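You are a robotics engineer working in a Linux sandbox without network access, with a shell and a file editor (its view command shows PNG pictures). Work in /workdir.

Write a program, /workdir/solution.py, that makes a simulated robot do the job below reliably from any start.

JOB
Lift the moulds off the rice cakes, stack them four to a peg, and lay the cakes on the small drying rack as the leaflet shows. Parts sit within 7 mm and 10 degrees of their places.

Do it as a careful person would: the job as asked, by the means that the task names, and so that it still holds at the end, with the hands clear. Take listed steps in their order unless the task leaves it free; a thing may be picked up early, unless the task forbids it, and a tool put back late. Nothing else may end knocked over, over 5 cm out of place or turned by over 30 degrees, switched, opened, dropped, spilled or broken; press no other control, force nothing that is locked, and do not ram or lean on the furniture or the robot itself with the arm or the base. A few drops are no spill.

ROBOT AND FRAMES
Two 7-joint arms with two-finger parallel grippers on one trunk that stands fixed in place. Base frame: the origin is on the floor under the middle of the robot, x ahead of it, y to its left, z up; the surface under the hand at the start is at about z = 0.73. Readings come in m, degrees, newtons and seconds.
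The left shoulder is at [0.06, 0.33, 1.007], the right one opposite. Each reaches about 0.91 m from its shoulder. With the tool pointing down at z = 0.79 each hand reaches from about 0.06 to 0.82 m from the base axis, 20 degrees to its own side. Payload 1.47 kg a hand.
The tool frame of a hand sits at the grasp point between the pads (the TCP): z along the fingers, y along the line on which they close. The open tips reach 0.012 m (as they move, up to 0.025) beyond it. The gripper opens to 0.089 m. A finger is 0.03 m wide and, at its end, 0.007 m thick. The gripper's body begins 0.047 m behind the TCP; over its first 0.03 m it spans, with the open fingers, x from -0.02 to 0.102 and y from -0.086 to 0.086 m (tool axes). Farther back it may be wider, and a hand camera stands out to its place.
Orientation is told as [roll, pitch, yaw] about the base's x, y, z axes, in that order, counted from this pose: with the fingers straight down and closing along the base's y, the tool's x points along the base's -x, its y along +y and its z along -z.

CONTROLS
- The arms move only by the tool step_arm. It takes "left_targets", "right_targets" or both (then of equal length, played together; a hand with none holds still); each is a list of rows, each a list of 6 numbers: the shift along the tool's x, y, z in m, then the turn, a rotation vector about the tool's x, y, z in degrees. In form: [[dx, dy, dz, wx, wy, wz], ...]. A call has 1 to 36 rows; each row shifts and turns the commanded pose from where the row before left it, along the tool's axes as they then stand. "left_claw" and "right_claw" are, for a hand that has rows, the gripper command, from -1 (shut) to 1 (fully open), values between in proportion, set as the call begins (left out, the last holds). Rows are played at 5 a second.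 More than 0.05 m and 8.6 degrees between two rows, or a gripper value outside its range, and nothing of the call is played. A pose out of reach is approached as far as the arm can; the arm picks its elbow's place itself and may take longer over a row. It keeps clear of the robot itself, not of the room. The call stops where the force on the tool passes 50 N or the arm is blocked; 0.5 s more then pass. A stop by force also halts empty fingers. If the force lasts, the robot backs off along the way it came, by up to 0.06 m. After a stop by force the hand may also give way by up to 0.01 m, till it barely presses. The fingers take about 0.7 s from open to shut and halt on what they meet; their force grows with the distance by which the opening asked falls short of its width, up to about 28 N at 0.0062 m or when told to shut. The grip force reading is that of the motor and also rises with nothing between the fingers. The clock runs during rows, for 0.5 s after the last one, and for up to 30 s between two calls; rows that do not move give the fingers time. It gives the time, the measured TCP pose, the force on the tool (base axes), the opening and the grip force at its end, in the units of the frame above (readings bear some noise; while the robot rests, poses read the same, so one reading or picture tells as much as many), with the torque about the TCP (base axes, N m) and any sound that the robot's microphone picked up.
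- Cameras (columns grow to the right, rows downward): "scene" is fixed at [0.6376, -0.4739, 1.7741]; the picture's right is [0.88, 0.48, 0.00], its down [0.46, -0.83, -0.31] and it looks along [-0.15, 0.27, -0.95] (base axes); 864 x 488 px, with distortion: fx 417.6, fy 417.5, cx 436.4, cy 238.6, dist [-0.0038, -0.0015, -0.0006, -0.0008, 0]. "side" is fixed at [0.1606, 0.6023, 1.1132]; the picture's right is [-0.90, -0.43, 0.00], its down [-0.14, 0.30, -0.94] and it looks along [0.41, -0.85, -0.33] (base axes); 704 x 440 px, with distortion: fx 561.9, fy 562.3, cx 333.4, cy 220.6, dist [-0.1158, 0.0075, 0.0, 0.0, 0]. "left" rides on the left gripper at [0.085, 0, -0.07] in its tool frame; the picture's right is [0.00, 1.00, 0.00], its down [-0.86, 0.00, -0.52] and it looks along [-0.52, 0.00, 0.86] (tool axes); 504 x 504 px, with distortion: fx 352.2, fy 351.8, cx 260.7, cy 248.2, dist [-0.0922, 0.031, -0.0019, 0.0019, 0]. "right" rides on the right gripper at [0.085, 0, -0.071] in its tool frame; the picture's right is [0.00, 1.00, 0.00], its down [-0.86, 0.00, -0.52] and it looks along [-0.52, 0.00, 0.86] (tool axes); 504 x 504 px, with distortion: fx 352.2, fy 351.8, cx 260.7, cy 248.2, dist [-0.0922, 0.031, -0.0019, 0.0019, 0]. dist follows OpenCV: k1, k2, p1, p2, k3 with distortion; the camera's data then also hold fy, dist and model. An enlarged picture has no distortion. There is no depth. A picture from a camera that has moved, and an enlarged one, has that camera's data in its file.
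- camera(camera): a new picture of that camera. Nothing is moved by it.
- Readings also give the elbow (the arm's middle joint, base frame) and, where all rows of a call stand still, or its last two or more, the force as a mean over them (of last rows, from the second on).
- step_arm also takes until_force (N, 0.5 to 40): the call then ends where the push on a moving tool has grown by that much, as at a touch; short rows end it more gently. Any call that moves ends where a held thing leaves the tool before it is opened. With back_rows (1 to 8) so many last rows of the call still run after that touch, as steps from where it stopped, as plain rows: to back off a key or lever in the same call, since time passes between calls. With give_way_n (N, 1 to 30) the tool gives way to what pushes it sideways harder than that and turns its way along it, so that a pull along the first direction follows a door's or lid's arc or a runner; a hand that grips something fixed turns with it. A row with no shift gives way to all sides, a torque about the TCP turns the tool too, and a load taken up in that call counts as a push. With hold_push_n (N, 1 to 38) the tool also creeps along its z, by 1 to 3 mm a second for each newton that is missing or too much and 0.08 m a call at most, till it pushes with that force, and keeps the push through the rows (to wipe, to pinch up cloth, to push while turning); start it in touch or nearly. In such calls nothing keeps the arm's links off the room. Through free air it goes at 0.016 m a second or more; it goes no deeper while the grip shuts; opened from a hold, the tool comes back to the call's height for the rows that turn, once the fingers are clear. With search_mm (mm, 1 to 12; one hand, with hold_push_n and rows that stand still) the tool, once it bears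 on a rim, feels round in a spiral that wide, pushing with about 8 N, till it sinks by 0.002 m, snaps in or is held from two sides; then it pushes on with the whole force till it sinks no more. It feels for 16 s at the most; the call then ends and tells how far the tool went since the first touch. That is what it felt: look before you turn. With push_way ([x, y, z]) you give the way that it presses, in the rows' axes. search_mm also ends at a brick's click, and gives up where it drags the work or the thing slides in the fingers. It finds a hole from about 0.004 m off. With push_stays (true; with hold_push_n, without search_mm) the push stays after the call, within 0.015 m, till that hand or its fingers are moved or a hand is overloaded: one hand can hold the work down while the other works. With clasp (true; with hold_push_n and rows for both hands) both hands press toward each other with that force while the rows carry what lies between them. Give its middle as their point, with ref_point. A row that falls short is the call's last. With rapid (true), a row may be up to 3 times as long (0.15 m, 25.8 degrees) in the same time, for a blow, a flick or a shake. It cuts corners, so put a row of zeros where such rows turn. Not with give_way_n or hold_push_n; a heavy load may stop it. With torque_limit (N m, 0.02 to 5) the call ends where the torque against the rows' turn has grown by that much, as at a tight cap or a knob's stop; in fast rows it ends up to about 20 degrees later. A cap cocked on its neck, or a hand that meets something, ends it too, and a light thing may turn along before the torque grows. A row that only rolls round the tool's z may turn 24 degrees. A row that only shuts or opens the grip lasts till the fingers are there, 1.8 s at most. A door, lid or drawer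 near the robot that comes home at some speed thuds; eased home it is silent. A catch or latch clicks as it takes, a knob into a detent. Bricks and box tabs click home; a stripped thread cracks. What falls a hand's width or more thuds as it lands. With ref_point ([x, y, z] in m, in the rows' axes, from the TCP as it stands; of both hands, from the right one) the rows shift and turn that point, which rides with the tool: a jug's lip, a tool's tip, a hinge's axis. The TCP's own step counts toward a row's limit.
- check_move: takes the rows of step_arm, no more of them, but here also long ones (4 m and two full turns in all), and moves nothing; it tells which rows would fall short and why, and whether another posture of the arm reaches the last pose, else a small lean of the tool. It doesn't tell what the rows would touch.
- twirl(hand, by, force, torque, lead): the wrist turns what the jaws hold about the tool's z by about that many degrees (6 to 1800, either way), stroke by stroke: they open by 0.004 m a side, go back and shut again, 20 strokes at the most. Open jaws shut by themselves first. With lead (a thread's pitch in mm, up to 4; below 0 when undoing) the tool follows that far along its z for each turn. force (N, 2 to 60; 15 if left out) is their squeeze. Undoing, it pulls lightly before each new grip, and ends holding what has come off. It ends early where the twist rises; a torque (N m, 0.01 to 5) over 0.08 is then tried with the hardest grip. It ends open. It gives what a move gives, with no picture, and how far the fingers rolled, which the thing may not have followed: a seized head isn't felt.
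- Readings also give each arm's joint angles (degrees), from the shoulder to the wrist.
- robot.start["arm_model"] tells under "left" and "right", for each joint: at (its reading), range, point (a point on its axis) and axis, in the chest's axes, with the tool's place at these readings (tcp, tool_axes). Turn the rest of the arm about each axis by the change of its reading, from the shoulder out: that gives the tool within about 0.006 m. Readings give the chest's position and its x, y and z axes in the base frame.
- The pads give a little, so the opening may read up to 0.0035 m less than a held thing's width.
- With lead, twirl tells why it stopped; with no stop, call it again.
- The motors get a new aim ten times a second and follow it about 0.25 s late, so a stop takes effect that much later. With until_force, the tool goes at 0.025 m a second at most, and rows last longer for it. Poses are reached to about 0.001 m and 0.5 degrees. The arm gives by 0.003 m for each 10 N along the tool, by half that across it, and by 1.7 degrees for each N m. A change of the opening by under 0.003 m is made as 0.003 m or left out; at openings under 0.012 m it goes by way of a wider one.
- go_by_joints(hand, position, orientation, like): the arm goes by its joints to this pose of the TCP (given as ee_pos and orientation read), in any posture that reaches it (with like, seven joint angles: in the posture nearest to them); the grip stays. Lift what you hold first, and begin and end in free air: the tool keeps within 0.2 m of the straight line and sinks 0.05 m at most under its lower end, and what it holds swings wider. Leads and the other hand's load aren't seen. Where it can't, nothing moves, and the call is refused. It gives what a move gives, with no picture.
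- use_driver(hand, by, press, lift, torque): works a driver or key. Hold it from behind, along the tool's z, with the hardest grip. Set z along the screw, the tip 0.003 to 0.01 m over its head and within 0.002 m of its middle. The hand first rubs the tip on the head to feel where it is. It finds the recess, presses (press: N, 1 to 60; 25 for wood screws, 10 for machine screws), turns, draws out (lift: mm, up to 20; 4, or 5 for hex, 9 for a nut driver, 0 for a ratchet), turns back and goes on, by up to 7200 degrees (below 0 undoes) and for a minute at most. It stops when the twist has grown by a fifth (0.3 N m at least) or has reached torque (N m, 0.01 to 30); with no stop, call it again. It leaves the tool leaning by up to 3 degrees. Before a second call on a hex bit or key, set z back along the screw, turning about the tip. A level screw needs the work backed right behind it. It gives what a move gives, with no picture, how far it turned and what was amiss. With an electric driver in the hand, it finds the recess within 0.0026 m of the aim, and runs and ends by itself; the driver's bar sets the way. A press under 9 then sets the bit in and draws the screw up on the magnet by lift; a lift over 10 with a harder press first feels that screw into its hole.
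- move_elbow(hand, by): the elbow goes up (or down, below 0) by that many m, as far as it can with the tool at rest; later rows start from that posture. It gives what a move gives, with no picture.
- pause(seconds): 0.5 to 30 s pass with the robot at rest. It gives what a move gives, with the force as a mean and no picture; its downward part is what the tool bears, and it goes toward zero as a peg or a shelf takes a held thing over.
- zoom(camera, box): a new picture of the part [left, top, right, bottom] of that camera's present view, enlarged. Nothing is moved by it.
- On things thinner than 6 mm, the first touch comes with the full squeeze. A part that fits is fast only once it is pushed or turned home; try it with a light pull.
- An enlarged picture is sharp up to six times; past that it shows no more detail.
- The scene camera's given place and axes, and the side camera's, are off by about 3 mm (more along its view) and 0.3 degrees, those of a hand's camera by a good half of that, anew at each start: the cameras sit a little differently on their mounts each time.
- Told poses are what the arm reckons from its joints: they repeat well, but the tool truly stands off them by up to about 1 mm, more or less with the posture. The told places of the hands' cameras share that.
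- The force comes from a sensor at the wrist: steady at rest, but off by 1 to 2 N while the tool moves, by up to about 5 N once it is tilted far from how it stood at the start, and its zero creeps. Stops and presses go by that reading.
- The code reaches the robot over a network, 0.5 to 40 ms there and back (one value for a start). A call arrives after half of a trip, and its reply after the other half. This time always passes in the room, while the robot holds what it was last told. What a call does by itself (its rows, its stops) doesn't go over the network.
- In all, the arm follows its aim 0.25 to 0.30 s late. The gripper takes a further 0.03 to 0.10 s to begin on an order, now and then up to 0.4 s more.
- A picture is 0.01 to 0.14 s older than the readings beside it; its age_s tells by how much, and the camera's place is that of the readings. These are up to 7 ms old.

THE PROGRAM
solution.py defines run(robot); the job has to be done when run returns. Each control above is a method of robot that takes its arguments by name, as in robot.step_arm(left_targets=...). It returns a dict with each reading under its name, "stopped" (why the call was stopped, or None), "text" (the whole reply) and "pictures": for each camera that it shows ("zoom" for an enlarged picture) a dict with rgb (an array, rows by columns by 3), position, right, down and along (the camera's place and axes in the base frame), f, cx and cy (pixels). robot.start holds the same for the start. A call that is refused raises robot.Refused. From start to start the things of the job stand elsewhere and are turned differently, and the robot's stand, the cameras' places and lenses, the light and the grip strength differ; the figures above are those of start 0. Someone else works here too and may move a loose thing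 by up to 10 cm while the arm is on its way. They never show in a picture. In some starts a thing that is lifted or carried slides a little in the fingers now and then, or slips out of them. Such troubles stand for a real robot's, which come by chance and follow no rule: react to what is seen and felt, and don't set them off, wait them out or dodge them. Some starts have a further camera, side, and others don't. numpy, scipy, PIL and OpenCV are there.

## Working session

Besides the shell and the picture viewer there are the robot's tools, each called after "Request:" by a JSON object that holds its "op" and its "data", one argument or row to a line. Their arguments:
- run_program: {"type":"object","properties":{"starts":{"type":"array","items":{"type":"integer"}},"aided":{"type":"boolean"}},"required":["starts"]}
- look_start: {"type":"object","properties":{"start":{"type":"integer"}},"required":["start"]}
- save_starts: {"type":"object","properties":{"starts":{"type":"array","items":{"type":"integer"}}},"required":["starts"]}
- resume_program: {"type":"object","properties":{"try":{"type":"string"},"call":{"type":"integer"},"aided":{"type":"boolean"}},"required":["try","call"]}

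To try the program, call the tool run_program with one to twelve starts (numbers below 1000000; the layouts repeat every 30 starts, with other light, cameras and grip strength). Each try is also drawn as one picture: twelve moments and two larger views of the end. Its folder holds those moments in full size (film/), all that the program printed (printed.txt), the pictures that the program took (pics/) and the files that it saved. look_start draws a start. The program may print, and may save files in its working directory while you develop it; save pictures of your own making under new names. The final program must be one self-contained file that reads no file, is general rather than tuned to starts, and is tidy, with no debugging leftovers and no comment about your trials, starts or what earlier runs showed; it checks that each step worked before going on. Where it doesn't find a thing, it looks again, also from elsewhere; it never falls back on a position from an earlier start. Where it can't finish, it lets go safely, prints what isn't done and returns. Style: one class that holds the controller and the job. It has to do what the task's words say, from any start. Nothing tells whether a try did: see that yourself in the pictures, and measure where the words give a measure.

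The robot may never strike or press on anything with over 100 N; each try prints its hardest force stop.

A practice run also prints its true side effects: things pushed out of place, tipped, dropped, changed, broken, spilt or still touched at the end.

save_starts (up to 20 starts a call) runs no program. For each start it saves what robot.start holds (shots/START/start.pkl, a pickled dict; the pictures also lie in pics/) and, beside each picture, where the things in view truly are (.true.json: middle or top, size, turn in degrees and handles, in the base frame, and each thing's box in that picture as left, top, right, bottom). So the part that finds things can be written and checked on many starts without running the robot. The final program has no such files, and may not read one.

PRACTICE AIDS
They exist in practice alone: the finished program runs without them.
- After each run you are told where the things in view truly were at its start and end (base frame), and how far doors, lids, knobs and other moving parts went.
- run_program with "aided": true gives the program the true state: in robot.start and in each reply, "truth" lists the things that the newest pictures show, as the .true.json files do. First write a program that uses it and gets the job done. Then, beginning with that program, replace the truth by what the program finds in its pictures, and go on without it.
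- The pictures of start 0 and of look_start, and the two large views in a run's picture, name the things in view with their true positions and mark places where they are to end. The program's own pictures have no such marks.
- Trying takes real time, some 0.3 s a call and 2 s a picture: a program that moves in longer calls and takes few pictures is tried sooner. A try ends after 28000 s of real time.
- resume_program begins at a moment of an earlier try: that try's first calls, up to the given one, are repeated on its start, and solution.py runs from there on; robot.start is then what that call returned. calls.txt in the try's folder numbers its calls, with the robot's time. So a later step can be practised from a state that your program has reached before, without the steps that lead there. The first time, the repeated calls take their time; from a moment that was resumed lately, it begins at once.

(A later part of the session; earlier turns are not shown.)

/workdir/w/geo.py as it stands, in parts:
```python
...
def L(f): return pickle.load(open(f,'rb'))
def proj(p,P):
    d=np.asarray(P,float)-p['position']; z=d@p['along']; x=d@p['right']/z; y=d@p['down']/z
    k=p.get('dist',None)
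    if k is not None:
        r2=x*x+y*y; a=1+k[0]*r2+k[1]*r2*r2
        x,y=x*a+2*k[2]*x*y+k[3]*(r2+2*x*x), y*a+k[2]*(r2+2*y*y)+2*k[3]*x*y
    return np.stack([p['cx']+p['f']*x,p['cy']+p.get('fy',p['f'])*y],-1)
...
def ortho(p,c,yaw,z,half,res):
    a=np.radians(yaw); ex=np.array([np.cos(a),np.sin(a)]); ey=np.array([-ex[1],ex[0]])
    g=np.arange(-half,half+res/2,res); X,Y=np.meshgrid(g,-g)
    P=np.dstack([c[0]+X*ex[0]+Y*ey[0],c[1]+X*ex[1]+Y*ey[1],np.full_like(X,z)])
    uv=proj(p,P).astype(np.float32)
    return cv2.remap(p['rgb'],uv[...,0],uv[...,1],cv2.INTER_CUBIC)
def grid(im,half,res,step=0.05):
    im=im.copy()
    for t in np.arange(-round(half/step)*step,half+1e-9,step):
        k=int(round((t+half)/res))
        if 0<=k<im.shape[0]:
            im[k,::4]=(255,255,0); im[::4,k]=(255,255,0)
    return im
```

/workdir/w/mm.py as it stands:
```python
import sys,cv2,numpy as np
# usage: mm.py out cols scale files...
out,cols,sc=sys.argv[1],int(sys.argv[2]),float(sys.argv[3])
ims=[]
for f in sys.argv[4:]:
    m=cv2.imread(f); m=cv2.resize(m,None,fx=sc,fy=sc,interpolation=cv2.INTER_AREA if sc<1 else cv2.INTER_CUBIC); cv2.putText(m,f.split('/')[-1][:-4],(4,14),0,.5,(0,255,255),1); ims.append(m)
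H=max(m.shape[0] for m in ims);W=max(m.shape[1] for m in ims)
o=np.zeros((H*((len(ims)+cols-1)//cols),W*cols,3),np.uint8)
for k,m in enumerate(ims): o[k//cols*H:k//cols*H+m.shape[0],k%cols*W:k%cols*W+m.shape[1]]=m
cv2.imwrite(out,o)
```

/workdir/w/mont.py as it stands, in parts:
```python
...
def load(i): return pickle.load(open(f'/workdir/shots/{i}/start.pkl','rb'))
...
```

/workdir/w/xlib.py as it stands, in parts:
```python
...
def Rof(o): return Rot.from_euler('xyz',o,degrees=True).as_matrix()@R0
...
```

```bash
cd /workdir; cat > w/layouts.py <<'E'
import json,pickle,numpy as np
def truth(i):
    th={}
    for c in ('scene','left','right','side'):
        for t in json.load(open(f'/workdir/shots/{i}/pics/000_{c}.true.json'))['things']:
            th[(t['name'],tuple(t['centre']))]=t
    th=list(th.values())
    rack=[t for t in th if 'rack' in t['name']][0]
    ry=rack['centre'][1]
    cakes=[(t['name'].split()[0],np.array(t['centre'][:2])) for t in th if 'cake' in t['name']]
    rings=[np.array(t['centre'][:2]) for t in th if 'mould' in t['name']]
    R=[(k,p) for k,p in cakes if p[1]<ry]
    pk=[p for k,p in R if k=='pink'][0]; bl=[p for k,p in R if k=='black'][0]
    ws=sorted([p for k,p in R if k=='white'],key=lambda p:p[0])
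    ex=((ws[1]-pk)+(bl-ws[0]))/2; ex*=0.086/np.linalg.norm(ex)
    cakes+=[('black',ws[1]+ex),('pink',bl+ex)]; rings+=[bl,ws[1]+ex,bl+ex]
    return dict(rack=np.r_[rack['centre'][:2],np.radians(rack['yaw'])],cakes=cakes,rings=rings)
if __name__=='__main__':
    S={'L':np.array([.06,.33]),'R':np.array([.06,-.33])}
    for i in range(30):
        t=truth(i); x,y,a=t['rack']; M=np.array([[np.cos(a),-np.sin(a)],[np.sin(a),np.cos(a)]]); W=lambda u,v:np.array([x,y])+M@[u,v]
        def cost(p,q): return min((max(np.linalg.norm(p-s),np.linalg.norm(q-s)),h) for h,s in S.items())
        from scipy.optimize import linear_sum_assignment as lsa
        out=[]
        for name,src,dst in [('ring',t['rings'],[W(s*.0687,.109) for s in(-1,1)]*4)]+[(k,[p for c,p in t['cakes'] if c==k],[W(u,v) for u in(-.102,-.034,.034,.102)]) for k,v in(('black',.034),('pink',-.034),('white',-.102))]:
            C=np.array([[cost(p,q)[0] for q in dst] for p in src]); r,c=lsa(C**20)
            out.append(f"{name} {C[r,c].max():.3f} {''.join(sorted(cost(src[a],dst[b])[1] for a,b in zip(r,c)))}")
        P=np.array([p for k,p in t['cakes']])
        print(i,np.round(t['rack'][:2],2),round(np.degrees(a)),out,'x',P[:,0].min().round(2),P[:,0].max().round(2),'y',P[:,1].min().round(2),P[:,1].max().round(2))
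E
python3 w/layouts.py
python3 - <<'E'
import sys; sys.path.insert(0,'w')
from geo import *
d='runs/006_start0/'
s=L('shots/0/start.pkl')['pictures']
o=[grid(ortho(p,(0.613,-0.4835),-97,z,0.18,0.0006),0.18,0.0006) for z in (0.733,0.755) for p in (s['right'],L(d+'t0.pkl'),s['scene'])]
cv2.imwrite('w/b.png',np.vstack([np.hstack(o[:3]),np.hstack(o[3:])])[...,::-1])
E
python3 w/mm.py w/a.png 3 0.7 runs/007_start0/film/0[3-6]*.png
```

```text
0 [ 0.65 -0.18] 90 ['ring 0.666 LLLRRRRR', 'black 0.699 LRRR', 'pink 0.742 LRRR', 'white 0.733 RRRR'] x 0.47 0.7 y -0.54 0.16
1 [ 0.49 -0.23] -79 ['ring 0.692 RRRRRRRR', 'black 0.632 LRRR', 'pink 0.597 LRRR', 'white 0.569 LRRR'] x 0.35 0.54 y -0.62 0.19
2 [ 0.55 -0.2 ] -93 ['ring 0.730 RRRRRRRR', 'black 0.677 LRRR', 'pink 0.623 LRRR', 'white 0.597 LRRR'] x 0.41 0.62 y -0.59 0.18
3 [ 0.59 -0.23] -95 ['ring 0.703 RRRRRRRR', 'black 0.650 RRRR', 'pink 0.677 LRRR', 'white 0.585 RRRR'] x 0.42 0.65 y -0.6 0.13
4 [ 0.38 -0.23] 96 ['ring 0.543 LLLRRRRR', 'black 0.584 LRRR', 'pink 0.569 LRRR', 'white 0.542 RRRR'] x 0.3 0.48 y -0.58 0.17
5 [ 0.46 -0.13] -99 ['ring 0.655 LLLLRRRR', 'black 0.610 LLRR', 'pink 0.569 LLRR', 'white 0.506 LLRR'] x 0.38 0.62 y -0.51 0.26
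6 [ 0.51 -0.22] -170 ['ring 0.708 RRRRRRRR', 'black 0.653 RRRR', 'pink 0.647 LRRR', 'white 0.586 LRRR'] x 0.41 0.65 y -0.61 0.15
7 [ 0.56 -0.19] -172 ['ring 0.774 LLLRRRRR', 'black 0.726 LLRR', 'pink 0.679 LLRR', 'white 0.640 LLRR'] x 0.48 0.73 y -0.54 0.23
8 [ 0.48 -0.14] -100 ['ring 0.679 LRRRRRRR', 'black 0.633 LLRR', 'pink 0.547 LRRR', 'white 0.526 LLRR'] x 0.29 0.52 y -0.5 0.22
9 [ 0.52 -0.29] -8 ['ring 0.691 LRRRRRRR', 'black 0.664 RRRR', 'pink 0.709 RRRR', 'white 0.588 RRRR'] x 0.46 0.68 y -0.67 0.09
10 [ 0.48 -0.29] -13 ['ring 0.611 RRRRRRRR', 'black 0.555 RRRR', 'pink 0.611 RRRR', 'white 0.501 RRRR'] x 0.34 0.53 y -0.67 0.09
11 [ 0.61 -0.23] -85 ['ring 0.729 RRRRRRRR', 'black 0.673 RRRR', 'pink 0.687 LRRR', 'white 0.617 RRRR'] x 0.45 0.65 y -0.58 0.14
12 [ 0.63 -0.26] -88 ['ring 0.717 RRRRRRRR', 'black 0.668 RRRR', 'pink 0.717 RRRR', 'white 0.596 RRRR'] x 0.46 0.69 y -0.6 0.1
13 [ 0.45 -0.24] -102 ['ring 0.676 RRRRRRRR', 'black 0.632 RRRR', 'pink 0.596 LRRR', 'white 0.557 LRRR'] x 0.36 0.57 y -0.63 0.17
14 [ 0.46 -0.28] -85 ['ring 0.688 RRRRRRRR', 'black 0.635 RRRR', 'pink 0.623 LRRR', 'white 0.572 RRRR'] x 0.35 0.59 y -0.67 0.11
15 [ 0.51 -0.24] -88 ['ring 0.747 RRRRRRRR', 'black 0.687 LRRR', 'pink 0.631 LRRR', 'white 0.625 LRRR'] x 0.45 0.63 y -0.62 0.17
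16 [ 0.48 -0.24] -91 ['ring 0.701 RRRRRRRR', 'black 0.651 RRRR', 'pink 0.607 LRRR', 'white 0.581 LRRR'] x 0.39 0.58 y -0.63 0.16
17 [ 0.55 -0.16] -86 ['ring 0.719 LRRRRRRR', 'black 0.687 LLRR', 'pink 0.616 LRRR', 'white 0.599 LLRR'] x 0.45 0.65 y -0.55 0.2
18 [ 0.55 -0.22] -85 ['ring 0.715 RRRRRRRR', 'black 0.671 RRRR', 'pink 0.634 LRRR', 'white 0.596 LRRR'] x 0.41 0.61 y -0.62 0.18
19 [ 0.4  -0.24] -92 ['ring 0.631 RRRRRRRR', 'black 0.575 RRRR', 'pink 0.561 LRRR', 'white 0.524 LRRR'] x 0.32 0.52 y -0.6 0.11
20 [ 0.45 -0.15] 91 ['ring 0.527 LLLLRRRR', 'black 0.571 LLRR', 'pink 0.572 LRRR', 'white 0.618 LRRR'] x 0.37 0.56 y -0.51 0.24
21 [ 0.39 -0.22] -175 ['ring 0.718 LRRRRRRR', 'black 0.659 LLRR', 'pink 0.571 LRRR', 'white 0.535 LLRR'] x 0.3 0.61 y -0.58 0.19
22 [ 0.44 -0.12] -86 ['ring 0.612 LLLLRRRR', 'black 0.583 LLRR', 'pink 0.540 LLRR', 'white 0.503 LLRR'] x 0.31 0.52 y -0.53 0.29
23 [ 0.43 -0.16] -93 ['ring 0.646 LRRRRRRR', 'black 0.613 LLRR', 'pink 0.517 LRRR', 'white 0.527 LLRR'] x 0.31 0.53 y -0.55 0.2
24 [ 0.48 -0.21] -87 ['ring 0.699 LRRRRRRR', 'black 0.652 LRRR', 'pink 0.578 LRRR', 'white 0.587 LRRR'] x 0.37 0.59 y -0.61 0.18
25 [ 0.41 -0.23] 82 ['ring 0.554 LLLLRRRR', 'black 0.614 LLRR', 'pink 0.612 LRRR', 'white 0.587 RRRR'] x 0.31 0.56 y -0.62 0.18
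26 [ 0.46 -0.23] -94 ['ring 0.689 RRRRRRRR', 'black 0.633 RRRR', 'pink 0.595 LRRR', 'white 0.567 LRRR'] x 0.34 0.54 y -0.62 0.17
27 [ 0.43 -0.26] -95 ['ring 0.640 RRRRRRRR', 'black 0.588 RRRR', 'pink 0.607 LRRR', 'white 0.520 RRRR'] x 0.36 0.55 y -0.68 0.11
28 [ 0.48 -0.17] -91 ['ring 0.684 LLRRRRRR', 'black 0.642 LRRR', 'pink 0.581 LRRR', 'white 0.561 LLRR'] x 0.37 0.59 y -0.58 0.24
29 [ 0.46 -0.22] -83 ['ring 0.686 LLRRRRRR', 'black 0.669 LLRR', 'pink 0.606 LRRR', 'white 0.602 LRRR'] x 0.42 0.62 y -0.61 0.18
```

View /workdir/w/b.png

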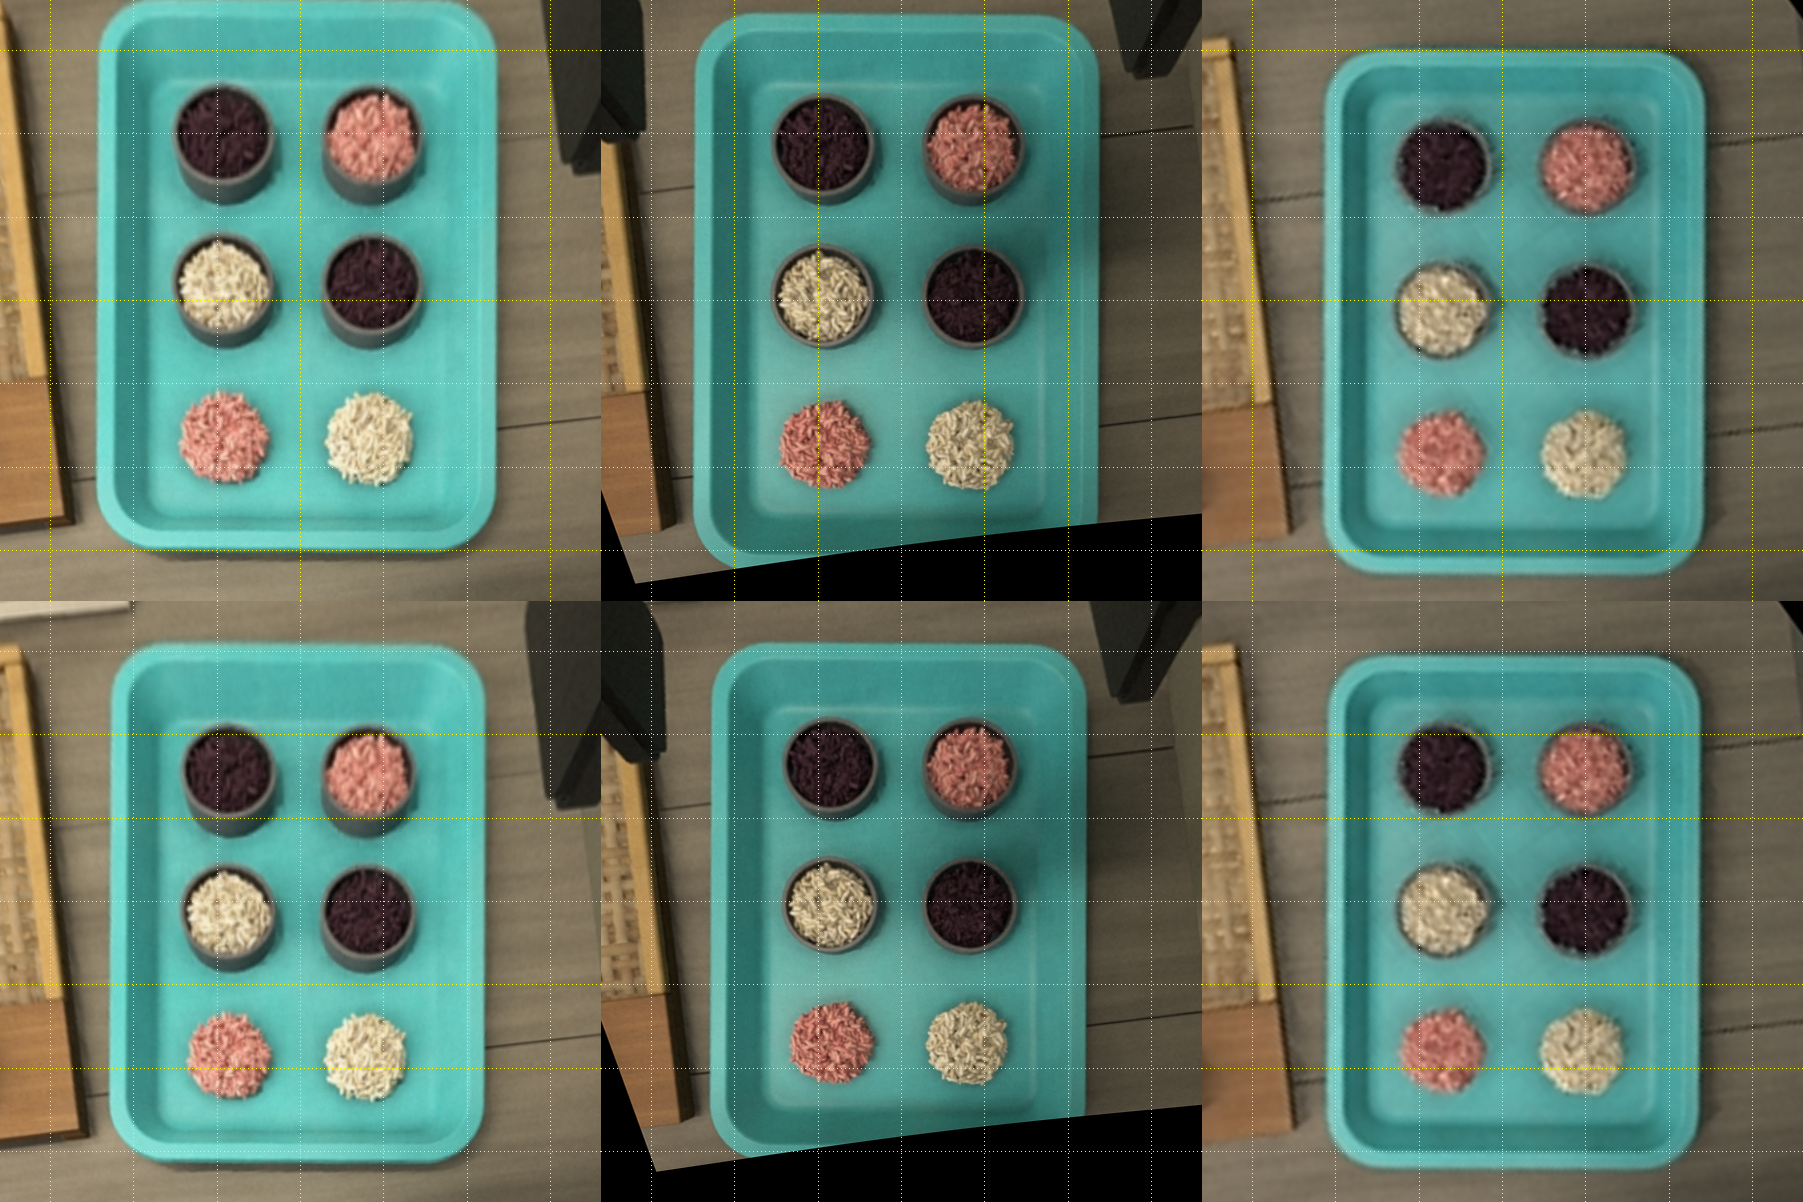

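```bash
cd /workdir; cat > w/col.py <<'E'
import sys; sys.path.insert(0,'w')
from geo import *
from layouts import truth
np.set_printoptions(precision=2,suppress=True,linewidth=200)
rows={}
tiles=[]
for i in range(30):
    s=L(f'shots/{i}/start.pkl'); t=truth(i)
    for c in ('left','right'):
        p=s['pictures'][c]; im=p['rgb'].astype(float)
        tiles.append(cv2.resize(p['rgb'],(190,190),interpolation=cv2.INTER_AREA))
        def samp(P,r=0.01):
            g=np.linspace(-r,r,9);Q=np.array([[P[0]+a,P[1]+b,P[2]] for a in g for b in g]);u=proj(p,Q)
            if u.min()<2 or u.max()>501: return None
            if (u[:,1]>295).any() and ((u[:,0]<150)|(u[:,0]>375)).any(): return None
            return im[u[:,1].round().astype(int),u[:,0].round().astype(int)].mean(0)
        x,y,a=t['rack'];M=np.array([[np.cos(a),-np.sin(a)],[np.sin(a),np.cos(a)]]);W=lambda u,v,z:np.r_[np.array([x,y])+M@[u,v],z]
        side=[(k,q) for k,q in t['cakes'] if (q[1]>y)==(c=='left')]
        mid=np.mean([q for k,q in side],0)
        ref=samp(np.r_[mid,0.733],0.005)
        items=[(k,samp(np.r_[q,0.748])) for k,q in side]+[('mat',samp(W(u,v,.744),.02)) for u in(-.1,0,.1) for v in (-.1,0)]+[('board',samp(W(u,.11,.747),.008)) for u in(-.13,0,.13)]+[('peg',samp(W(u,.109,.822),.008)) for u in(-.069,.069)]+[('table',samp(np.r_[mid+[0.2,0.08 if c=='left' else -0.02],.73]))]
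        for k,v in items+[('tray',ref)]:
            if v is not None:
                f=lambda v:np.array([np.log(v[0]/v[1]),np.log(v[2]/v[1]),np.log(v[1])])
                rows.setdefault(k,[]).append(np.r_[f(v),f(v)-f(ref)])
for k,v in rows.items():
    v=np.array(v);print(k,len(v));print('  ',np.percentile(v,2,axis=0),'\n  ',np.median(v,0),'\n  ',np.percentile(v,98,axis=0))
cv2.imwrite('w/a.png',np.vstack([np.hstack(tiles[k*10:k*10+10]) for k in range(6)])[...,::-1])
for i in range(30):
    s=L(f'shots/{i}/start.pkl')
    o=[]
    for c in ('left','right'):
        p=s['pictures'][c]; o+=[p['f'],p['cx'],p['cy'],p['dist'][0],*(1000*(p['position']-s[c+'_ee_pos'])).round(1),p['along'][0]]
    if i<12: print(np.array(o))
E
python3 w/col.py
```

```text
white 109
   [-0.02 -0.28  4.78  0.61 -0.21 -0.16] 
   [ 0.06 -0.21  5.2   0.81 -0.18  0.11] 
   [ 0.12 -0.12  5.49  0.9  -0.12  0.44]
pink 106
   [ 0.3  -0.19  4.45  0.96 -0.1  -0.62] 
   [ 0.41 -0.12  4.87  1.13 -0.08 -0.21] 
   [ 0.49 -0.03  5.18  1.25 -0.07  0.2 ]
black 114
   [ 0.3   0.08  3.08  0.96  0.16 -1.77] 
   [ 0.4   0.15  3.56  1.13  0.18 -1.53] 
   [ 0.49  0.26  3.94  1.24  0.21 -1.12]
mat 192
   [ 0.04 -0.41  4.51  0.7  -0.34 -0.56] 
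   [ 0.15 -0.33  4.89  0.88 -0.3  -0.21] 
   [ 0.22 -0.23  5.33  1.   -0.26  0.48]
board 98
   [ 0.18 -0.56  4.4   0.84 -0.49 -0.69] 
   [ 0.29 -0.45  4.78  1.   -0.43 -0.32] 
   [ 0.35 -0.34  5.16  1.11 -0.36  0.31]
peg 36
   [ 0.08 -0.58  4.72  0.72 -0.54 -0.35] 
   [ 0.21 -0.52  5.06  0.89 -0.48 -0.11] 
   [ 0.25 -0.4   5.37  1.02 -0.41  0.65]
table 39
   [-0.04 -0.23  4.63  0.58 -0.16 -0.38] 
   [ 0.05 -0.19  4.9   0.8  -0.15 -0.16] 
   [ 0.11 -0.1   5.15  0.87 -0.12  0.27]
tray 60
   [-0.87 -0.09  4.61  0.    0.    0.  ] 
   [-0.72 -0.03  5.07  0.    0.    0.  ] 
   [-0.52  0.05  5.43  0.    0.    0.  ]
[352.2  260.7  248.2   -0.09 -85.     0.3   70.9    0.52 352.2  260.7  248.2   -0.09 -84.7    1.    72.3    0.52]
[352.2  260.7  248.2   -0.09 -85.5   -0.2   71.3    0.52 352.2  260.7  248.2   -0.09 -86.3    0.    72.6    0.52]
[352.2  260.7  248.2   -0.09 -85.     0.2   70.8    0.52 352.2  260.7  248.2   -0.09 -85.     1.1   71.8    0.52]
[352.2  260.7  248.2   -0.09 -85.2    0.4   70.9    0.52 352.2  260.7  248.2   -0.09 -85.1    1.4   72.3    0.52]
[352.2  260.7  248.2   -0.09 -84.7    0.1   70.9    0.52 352.2  260.7  248.2   -0.09 -84.     0.6   72.1    0.52]
[352.2  260.7  248.2   -0.09 -85.     0.3   71.     0.52 352.2  260.7  248.2   -0.09 -84.4    0.6   71.7    0.52]
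[352.2  260.7  248.2   -0.09 -85.     0.5   71.4    0.52 352.2  260.7  248.2   -0.09 -85.7    1.    71.4    0.52]
[352.2  260.7  248.2   -0.09 -85.3    0.3   71.3    0.52 352.2  260.7  248.2   -0.09 -85.8    0.8   72.2    0.52]
[352.2  260.7  248.2   -0.09 -84.6    0.    71.1    0.52 352.2  260.7  248.2   -0.09 -84.4   -0.7   72.2    0.52]
[352.2  260.7  248.2   -0.09 -84.8    0.9   71.2    0.52 352.2  260.7  248.2   -0.09 -84.4    1.4   72.7    0.52]
[352.2  260.7  248.2   -0.09 -85.3    0.    71.3    0.52 352.2  260.7  248.2   -0.09 -85.4   -0.8   72.     0.51]
[352.2  260.7  248.2   -0.09 -85.     0.1   71.2    0.52 352.2  260.7  248.2   -0.09 -85.     0.9   72.5    0.51]
```

View /workdir/w/a.png

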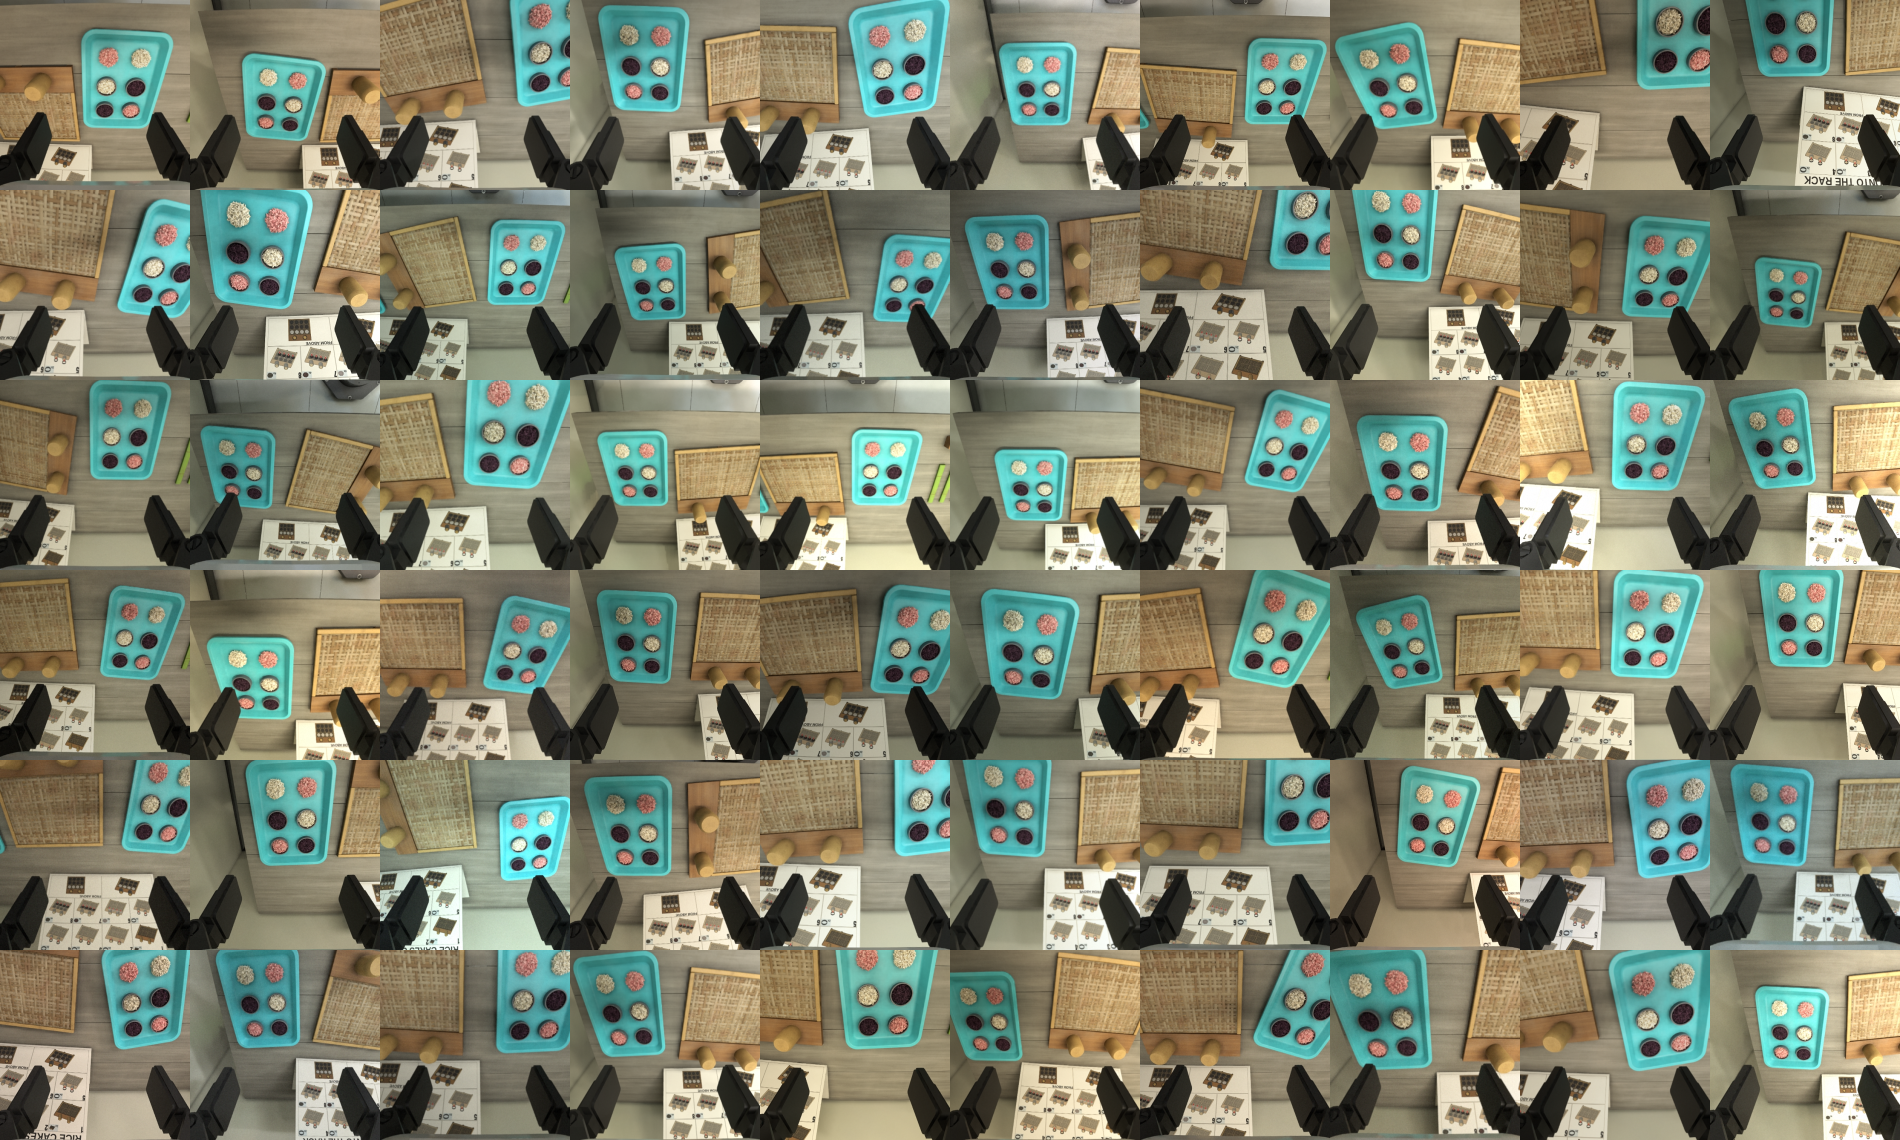

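```bash
cd /workdir; python3 - <<'E'
import sys; sys.path.insert(0,'w')
from geo import *
from xlib import Rof
d='runs/006_start0/'
o=[]
for n,ax in (('g0',0),('g1',1),('g3',1),('g2',1)):
    p=L(d+n+'.pkl'); c=p['cur']; T=np.array(c['left_ee_pos']); R=Rof(c['left_orientation'])
    res=0.0005; A,Z=np.meshgrid(np.arange(-.11,.1101,res),np.arange(-.22,.0401,res))
    P=T+A[...,None]*R[:,ax]+Z[...,None]*R[:,2]
    uv=proj(p,P).astype(np.float32); im=cv2.remap(p['rgb'],uv[...,0],uv[...,1],cv2.INTER_CUBIC)
    im=(255*(im/255.)**.6).astype(np.uint8)
    for t in np.arange(-.1,.101,.02): im[::3,int(round((t+.11)/res))]=(255,0,0) if abs(t)<1e-6 else (255,255,0)
    for t in np.arange(-.2,.041,.02): im[min(int(round((t+.22)/res)),520),::3]=(255,0,0) if abs(t)<1e-6 else (255,255,0)
    o.append(im)
cv2.imwrite('w/b.png',np.hstack(o)[...,::-1])
import glob
for f in sorted(glob.glob('runs/00[67]_start0/*.pkl')):
    p=L(f)
    if 'dist' in p and p['rgb'].shape[0]==504:
        c=p['cur'];T=np.array(c['right_ee_pos']);R=Rof(c['right_orientation'])
        print(f[-7:],(R.T@(p['position']-T)*1000).round(1),(R.T@p['along']).round(4),(R.T@p['right']).round(4))
E
```

```text
/g0.pkl [ 83.   -0.6 -70.6] [-5.177e-01 -8.000e-04  8.556e-01] [-3.e-04  1.e+00  8.e-04]
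/g1.pkl [ 83.1  -0.6 -70.5] [-0.5188 -0.0009  0.8549] [-5.e-04  1.e+00  8.e-04]
/g2.pkl [ 83.1  -0.6 -70.5] [-5.188e-01 -8.000e-04  8.549e-01] [-5.e-04  1.e+00  8.e-04]
/g3.pkl [ 83.1  -0.6 -70.5] [-0.5188 -0.0009  0.8549] [-5.e-04  1.e+00  8.e-04]
/g4.pkl [ 83.1  -0.7 -70.5] [-5.188e-01 -8.000e-04  8.549e-01] [-4.e-04  1.e+00  8.e-04]
/l0.pkl [ 84.1   1.3 -71.8] [-5.180e-01 -4.000e-04  8.554e-01] [-1.5e-03  1.0e+00 -4.0e-04]
/l1.pkl [ 84.1   0.9 -71.9] [-5.179e-01  1.000e-04  8.554e-01] [-8.e-04  1.e+00 -7.e-04]
/r0.pkl [ 84.6   0.9 -72.2] [-5.169e-01  5.000e-04  8.561e-01] [-7.0e-04  1.0e+00 -1.1e-03]
/r1.pkl [ 85.2   1.  -72.3] [-0.5166  0.0009  0.8562] [-1.0e-04  1.0e+00 -1.1e-03]
/r2.pkl [ 84.8   1.1 -72.2] [-5.178e-01 -1.000e-04  8.554e-01] [-1.3e-03  1.0e+00 -6.0e-04]
/r3.pkl [ 83.6   0.3 -71.7] [-5.189e-01 -8.000e-04  8.549e-01] [-1.e-03  1.e+00  2.e-04]
/t0.pkl [ 84.9   0.9 -72.4] [-0.5169  0.0016  0.856 ] [-2.e-04  1.e+00 -2.e-03]
/t1.pkl [ 84.2   1.3 -72.4] [-5.177e-01  3.000e-04  8.556e-01] [-3.e-04  1.e+00 -5.e-04]
/a0.pkl [ 84.1   0.8 -72.5] [-5.174e-01  3.000e-04  8.557e-01] [-0.0013  1.     -0.0012]
/a1.pkl [ 83.9   0.8 -72.2] [-5.176e-01  6.000e-04  8.556e-01] [-0.0012  1.     -0.0015]
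/a2.pkl [ 84.    0.8 -72.1] [-5.182e-01 -5.000e-04  8.553e-01] [-1.4e-03  1.0e+00 -2.0e-04]
/a3.pkl [ 83.9   0.4 -72.3] [-5.180e-01 -2.000e-04  8.554e-01] [-1.3e-03  1.0e+00 -5.0e-04]
/a4.pkl [ 83.9   0.5 -72.5] [-5.179e-01  3.000e-04  8.555e-01] [-0.0013  1.     -0.0011]
```

View /workdir/w/b.png

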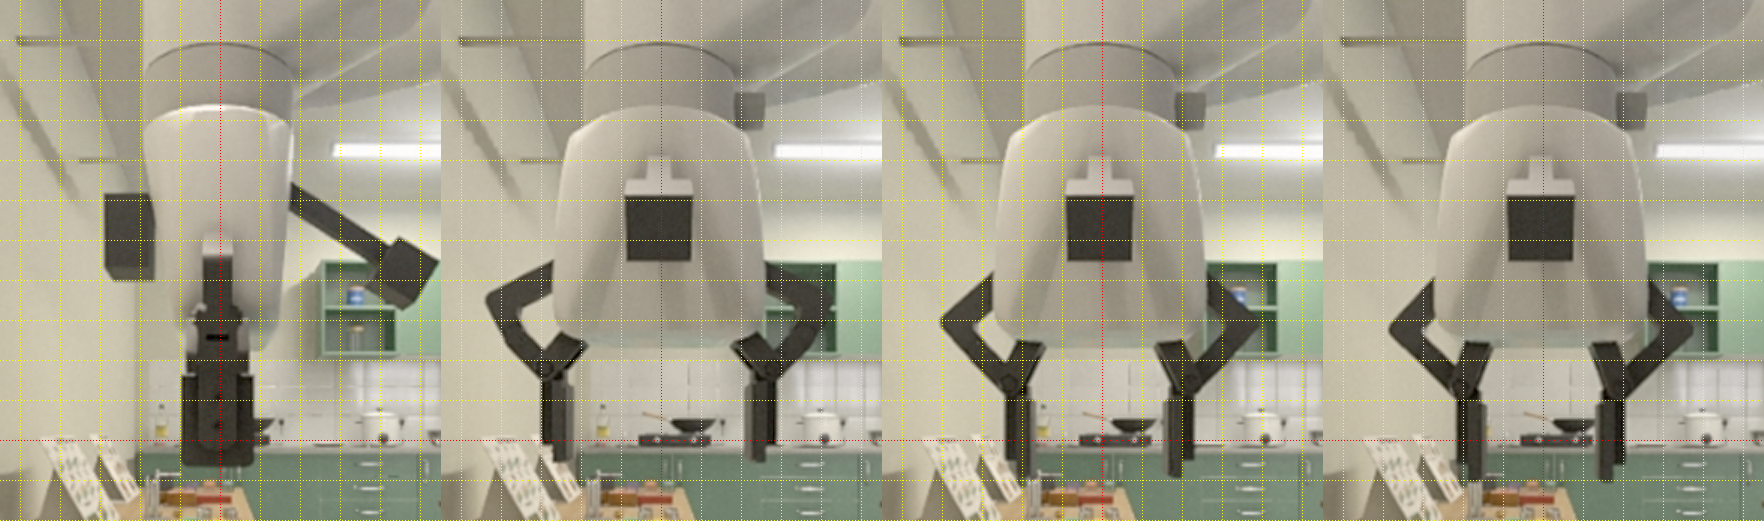

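```bash
cd /workdir; cat > w/dims.py <<'E'
import sys; sys.path.insert(0,'w')
from geo import *
from xlib import Rof
from scipy.optimize import least_squares
from scipy.spatial.transform import Rotation as Rot
np.set_printoptions(precision=2,suppress=True,linewidth=200)
MODE=sys.argv[1]
d='runs/006_start0/'
V=[L(d+n+'.pkl') for n in ('r0','r1','r2','r3','t0','t1','l0')]+[L('runs/007_start0/'+n+'.pkl') for n in ('a0','a4')]
s=L('shots/0/start.pkl'); p=s['pictures']['right']; p['cur']=s; V.append(p)
names='r0 r1 r2 r3 t0 t1 l0 a0 a4 st'.split()
a=np.arcsin(0.5178); M0=np.array([[0,1,0],[-np.cos(a),0,-np.sin(a)],[-np.sin(a),0,np.cos(a)]])
for p in V: p['F']=cv2.GaussianBlur(np.log(p['rgb'].astype(np.float32)+15),(0,0),0.8)
def cam(p,c):
    q=dict(p)
    if MODE=='told': A=np.array([p['right'],p['down'],p['along']]); o=p['position']
    else:
        R=Rof(p['cur']['right_orientation']); A=M0@R.T; o=np.array(p['cur']['right_ee_pos'])+R@[.085,0,-.07]
    q['position']=o+c[:3]@A/1000; A=Rot.from_rotvec(c[3:6],degrees=True).as_matrix()@A
    q['right'],q['down'],q['along']=A; return q
keys=dict(cx=0,cy=0,cz=0,rx=0,ry=0,rz=0,X=646,Y=-180,yaw=90,W=153,D=148,zf=750,zb=747,B=70,fw=10,px=68.7,py=109,pr=19.5,pz=822,ro=29.3,ri=26.8,rz_=748,x0=618,y0=-441,x1=608,y1=-526,x2=703.4,y2=-451.4,x3=693.2,y3=-536.5)
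K=list(keys); x0=np.array([float(v) for v in keys.values()])
def model(x,rack):
    k=dict(zip(K,x)); P=[];T=[];tag=[]
    def line(a,b,t,n=25):
        s=np.linspace(.05,.95,n)[:,None];a=np.array(a,float);b=np.array(b,float);P.append(a+s*(b-a));T.append(np.tile((b-a)/np.linalg.norm(b-a),(n,1)));tag.extend([t]*n)
    def circ(c,r,t,n=40):
        a=np.linspace(0,2*np.pi,n,endpoint=False);P.append(np.array(c)+r*np.c_[np.cos(a),np.sin(a),0*a]);T.append(np.c_[-np.sin(a),np.cos(a),0*a]);tag.extend([t]*n)
    W,D,B,zf,zb,fw=k['W'],k['D'],k['B'],k['zf'],k['zb'],k['fw']
    for s in(-1,1):
        line([s*W,-D,zf],[s*W,B,zf],'side');line([s*W,B,zb],[s*W,D,zb],'bside',10);line([s*(W-fw),-D+fw,zf],[s*(W-fw),B,zf],'iside');circ([s*k['px'],k['py'],k['pz']],k['pr'],'peg')
    line([-W,-D,zf],[W,-D,zf],'front');line([-W,-D+fw,zf],[W,-D+fw,zf],'ifront');line([-W,D,zb],[W,D,zb],'back');line([-W,B,zb],[W,B,zb],'board')
    R=Rot.from_euler('z',k['yaw'],degrees=True).as_matrix()
    P=[q@R.T+[k['X'],k['Y'],0 if rack else -5000] for q in P];T=[q@R.T for q in T]
    for i in range(4):
        circ([k[f'x{i}'],k[f'y{i}'],k['rz_']],k['ro'],'ro');circ([k[f'x{i}'],k[f'y{i}'],k['rz_']],k['ri'],'ri')
    return np.vstack(P)/1000,np.vstack(T),np.array(tag)
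x=x0.copy()
for it,reach in enumerate((6,4,3,2,2,2)):
    obs=[]
    for p,nm in zip(V,names):
        P,T,tag=model(x,nm[0]!='a');q=cam(p,x);u=proj(q,P);t=proj(q,P+T*1e-4)-u;n=np.c_[-t[:,1],t[:,0]];n/=np.linalg.norm(n,axis=1)[:,None]
        dd=P-q['position']
        ok=(u>8).all(1)&(u<495).all(1)&~((u[:,1]>280)&((u[:,0]<185)|(u[:,0]>340)))&(dd@q['along']>0.7*np.linalg.norm(dd,axis=1))&(P[:,2]>0)
        if it<2: ok&=(tag!='ri')
        o=np.arange(-reach,reach+.01,.25);S=(u[:,None]+o[None,:,None]*n[:,None]).astype(np.float32)
        pr=cv2.remap(p['F'],S[...,0],S[...,1],cv2.INTER_CUBIC);g=np.gradient(pr,axis=1);g=np.linalg.norm(g-0.6*g.mean(2,keepdims=True),axis=2)
        j=g.argmax(1);ok&=(j>0)&(j<len(o)-1)&(g.max(1)>0.004)
        obs.append((ok,u+o[j][:,None]*n,n))
    def res(x,split=False):
        r=[]
        for p,nm,(ok,u,n) in zip(V,names,obs):
            P,T,tag=model(x,nm[0]!='a');r.append(((proj(cam(p,x),P[ok])-u[ok])*n[ok]).sum(1))
        if split: return r
        pri=np.r_[(x-x0)[:3]/3,(x-x0)[3:6]/.25,(x-x0)[K.index('rz_')]/0.1,(x-x0)/50]
        return np.r_[np.concatenate(r)/2,pri]
    x=least_squares(res,x,loss='soft_l1',f_scale=0.3).x
print({k:round(float(v),2) for k,v in zip(K,x)})
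print([(n,len(r),round(float(np.median(abs(r))),2)) for n,r in zip(names,res(x,True))])
E
python3 w/dims.py told; python3 w/dims.py tcp
```

```text
{'cx': 1.19, 'cy': -0.42, 'cz': 0.62, 'rx': 0.22, 'ry': 0.15, 'rz': 0.08, 'X': 646.82, 'Y': -178.08, 'yaw': 90.0, 'W': 154.7, 'D': 149.93, 'zf': 748.71, 'zb': 749.25, 'B': 67.76, 'fw': 11.55, 'px': 69.84, 'py': 109.8, 'pr': 19.53, 'pz': 822.72, 'ro': 26.21, 'ri': 26.23, 'rz_': 748.25, 'x0': 615.92, 'y0': -440.24, 'x1': 608.46, 'y1': -524.15, 'x2': 704.69, 'y2': -449.55, 'x3': 690.6, 'y3': -537.0}
[('r0', 364, 0.3), ('r1', 347, 0.33), ('r2', 162, 0.27), ('r3', 207, 0.39), ('t0', 330, 0.4), ('t1', 215, 0.45), ('l0', 39, 0.35), ('a0', 27, 1.02), ('a4', 136, 0.55), ('st', 339, 0.27)]
{'cx': 0.66, 'cy': 1.17, 'cz': -0.99, 'rx': 0.08, 'ry': 0.18, 'rz': -0.07, 'X': 646.72, 'Y': -179.85, 'yaw': 89.93, 'W': 154.88, 'D': 149.9, 'zf': 747.68, 'zb': 748.63, 'B': 67.84, 'fw': 11.74, 'px': 69.91, 'py': 109.71, 'pr': 19.56, 'pz': 822.28, 'ro': 26.21, 'ri': 26.2, 'rz_': 747.98, 'x0': 615.44, 'y0': -442.09, 'x1': 607.98, 'y1': -526.02, 'x2': 704.11, 'y2': -451.68, 'x3': 692.76, 'y3': -536.76}
[('r0', 379, 0.29), ('r1', 361, 0.29), ('r2', 165, 0.28), ('r3', 215, 0.3), ('t0', 330, 0.29), ('t1', 210, 0.34), ('l0', 44, 0.28), ('a0', 20, 0.43), ('a4', 132, 0.42), ('st', 338, 0.27)]
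```

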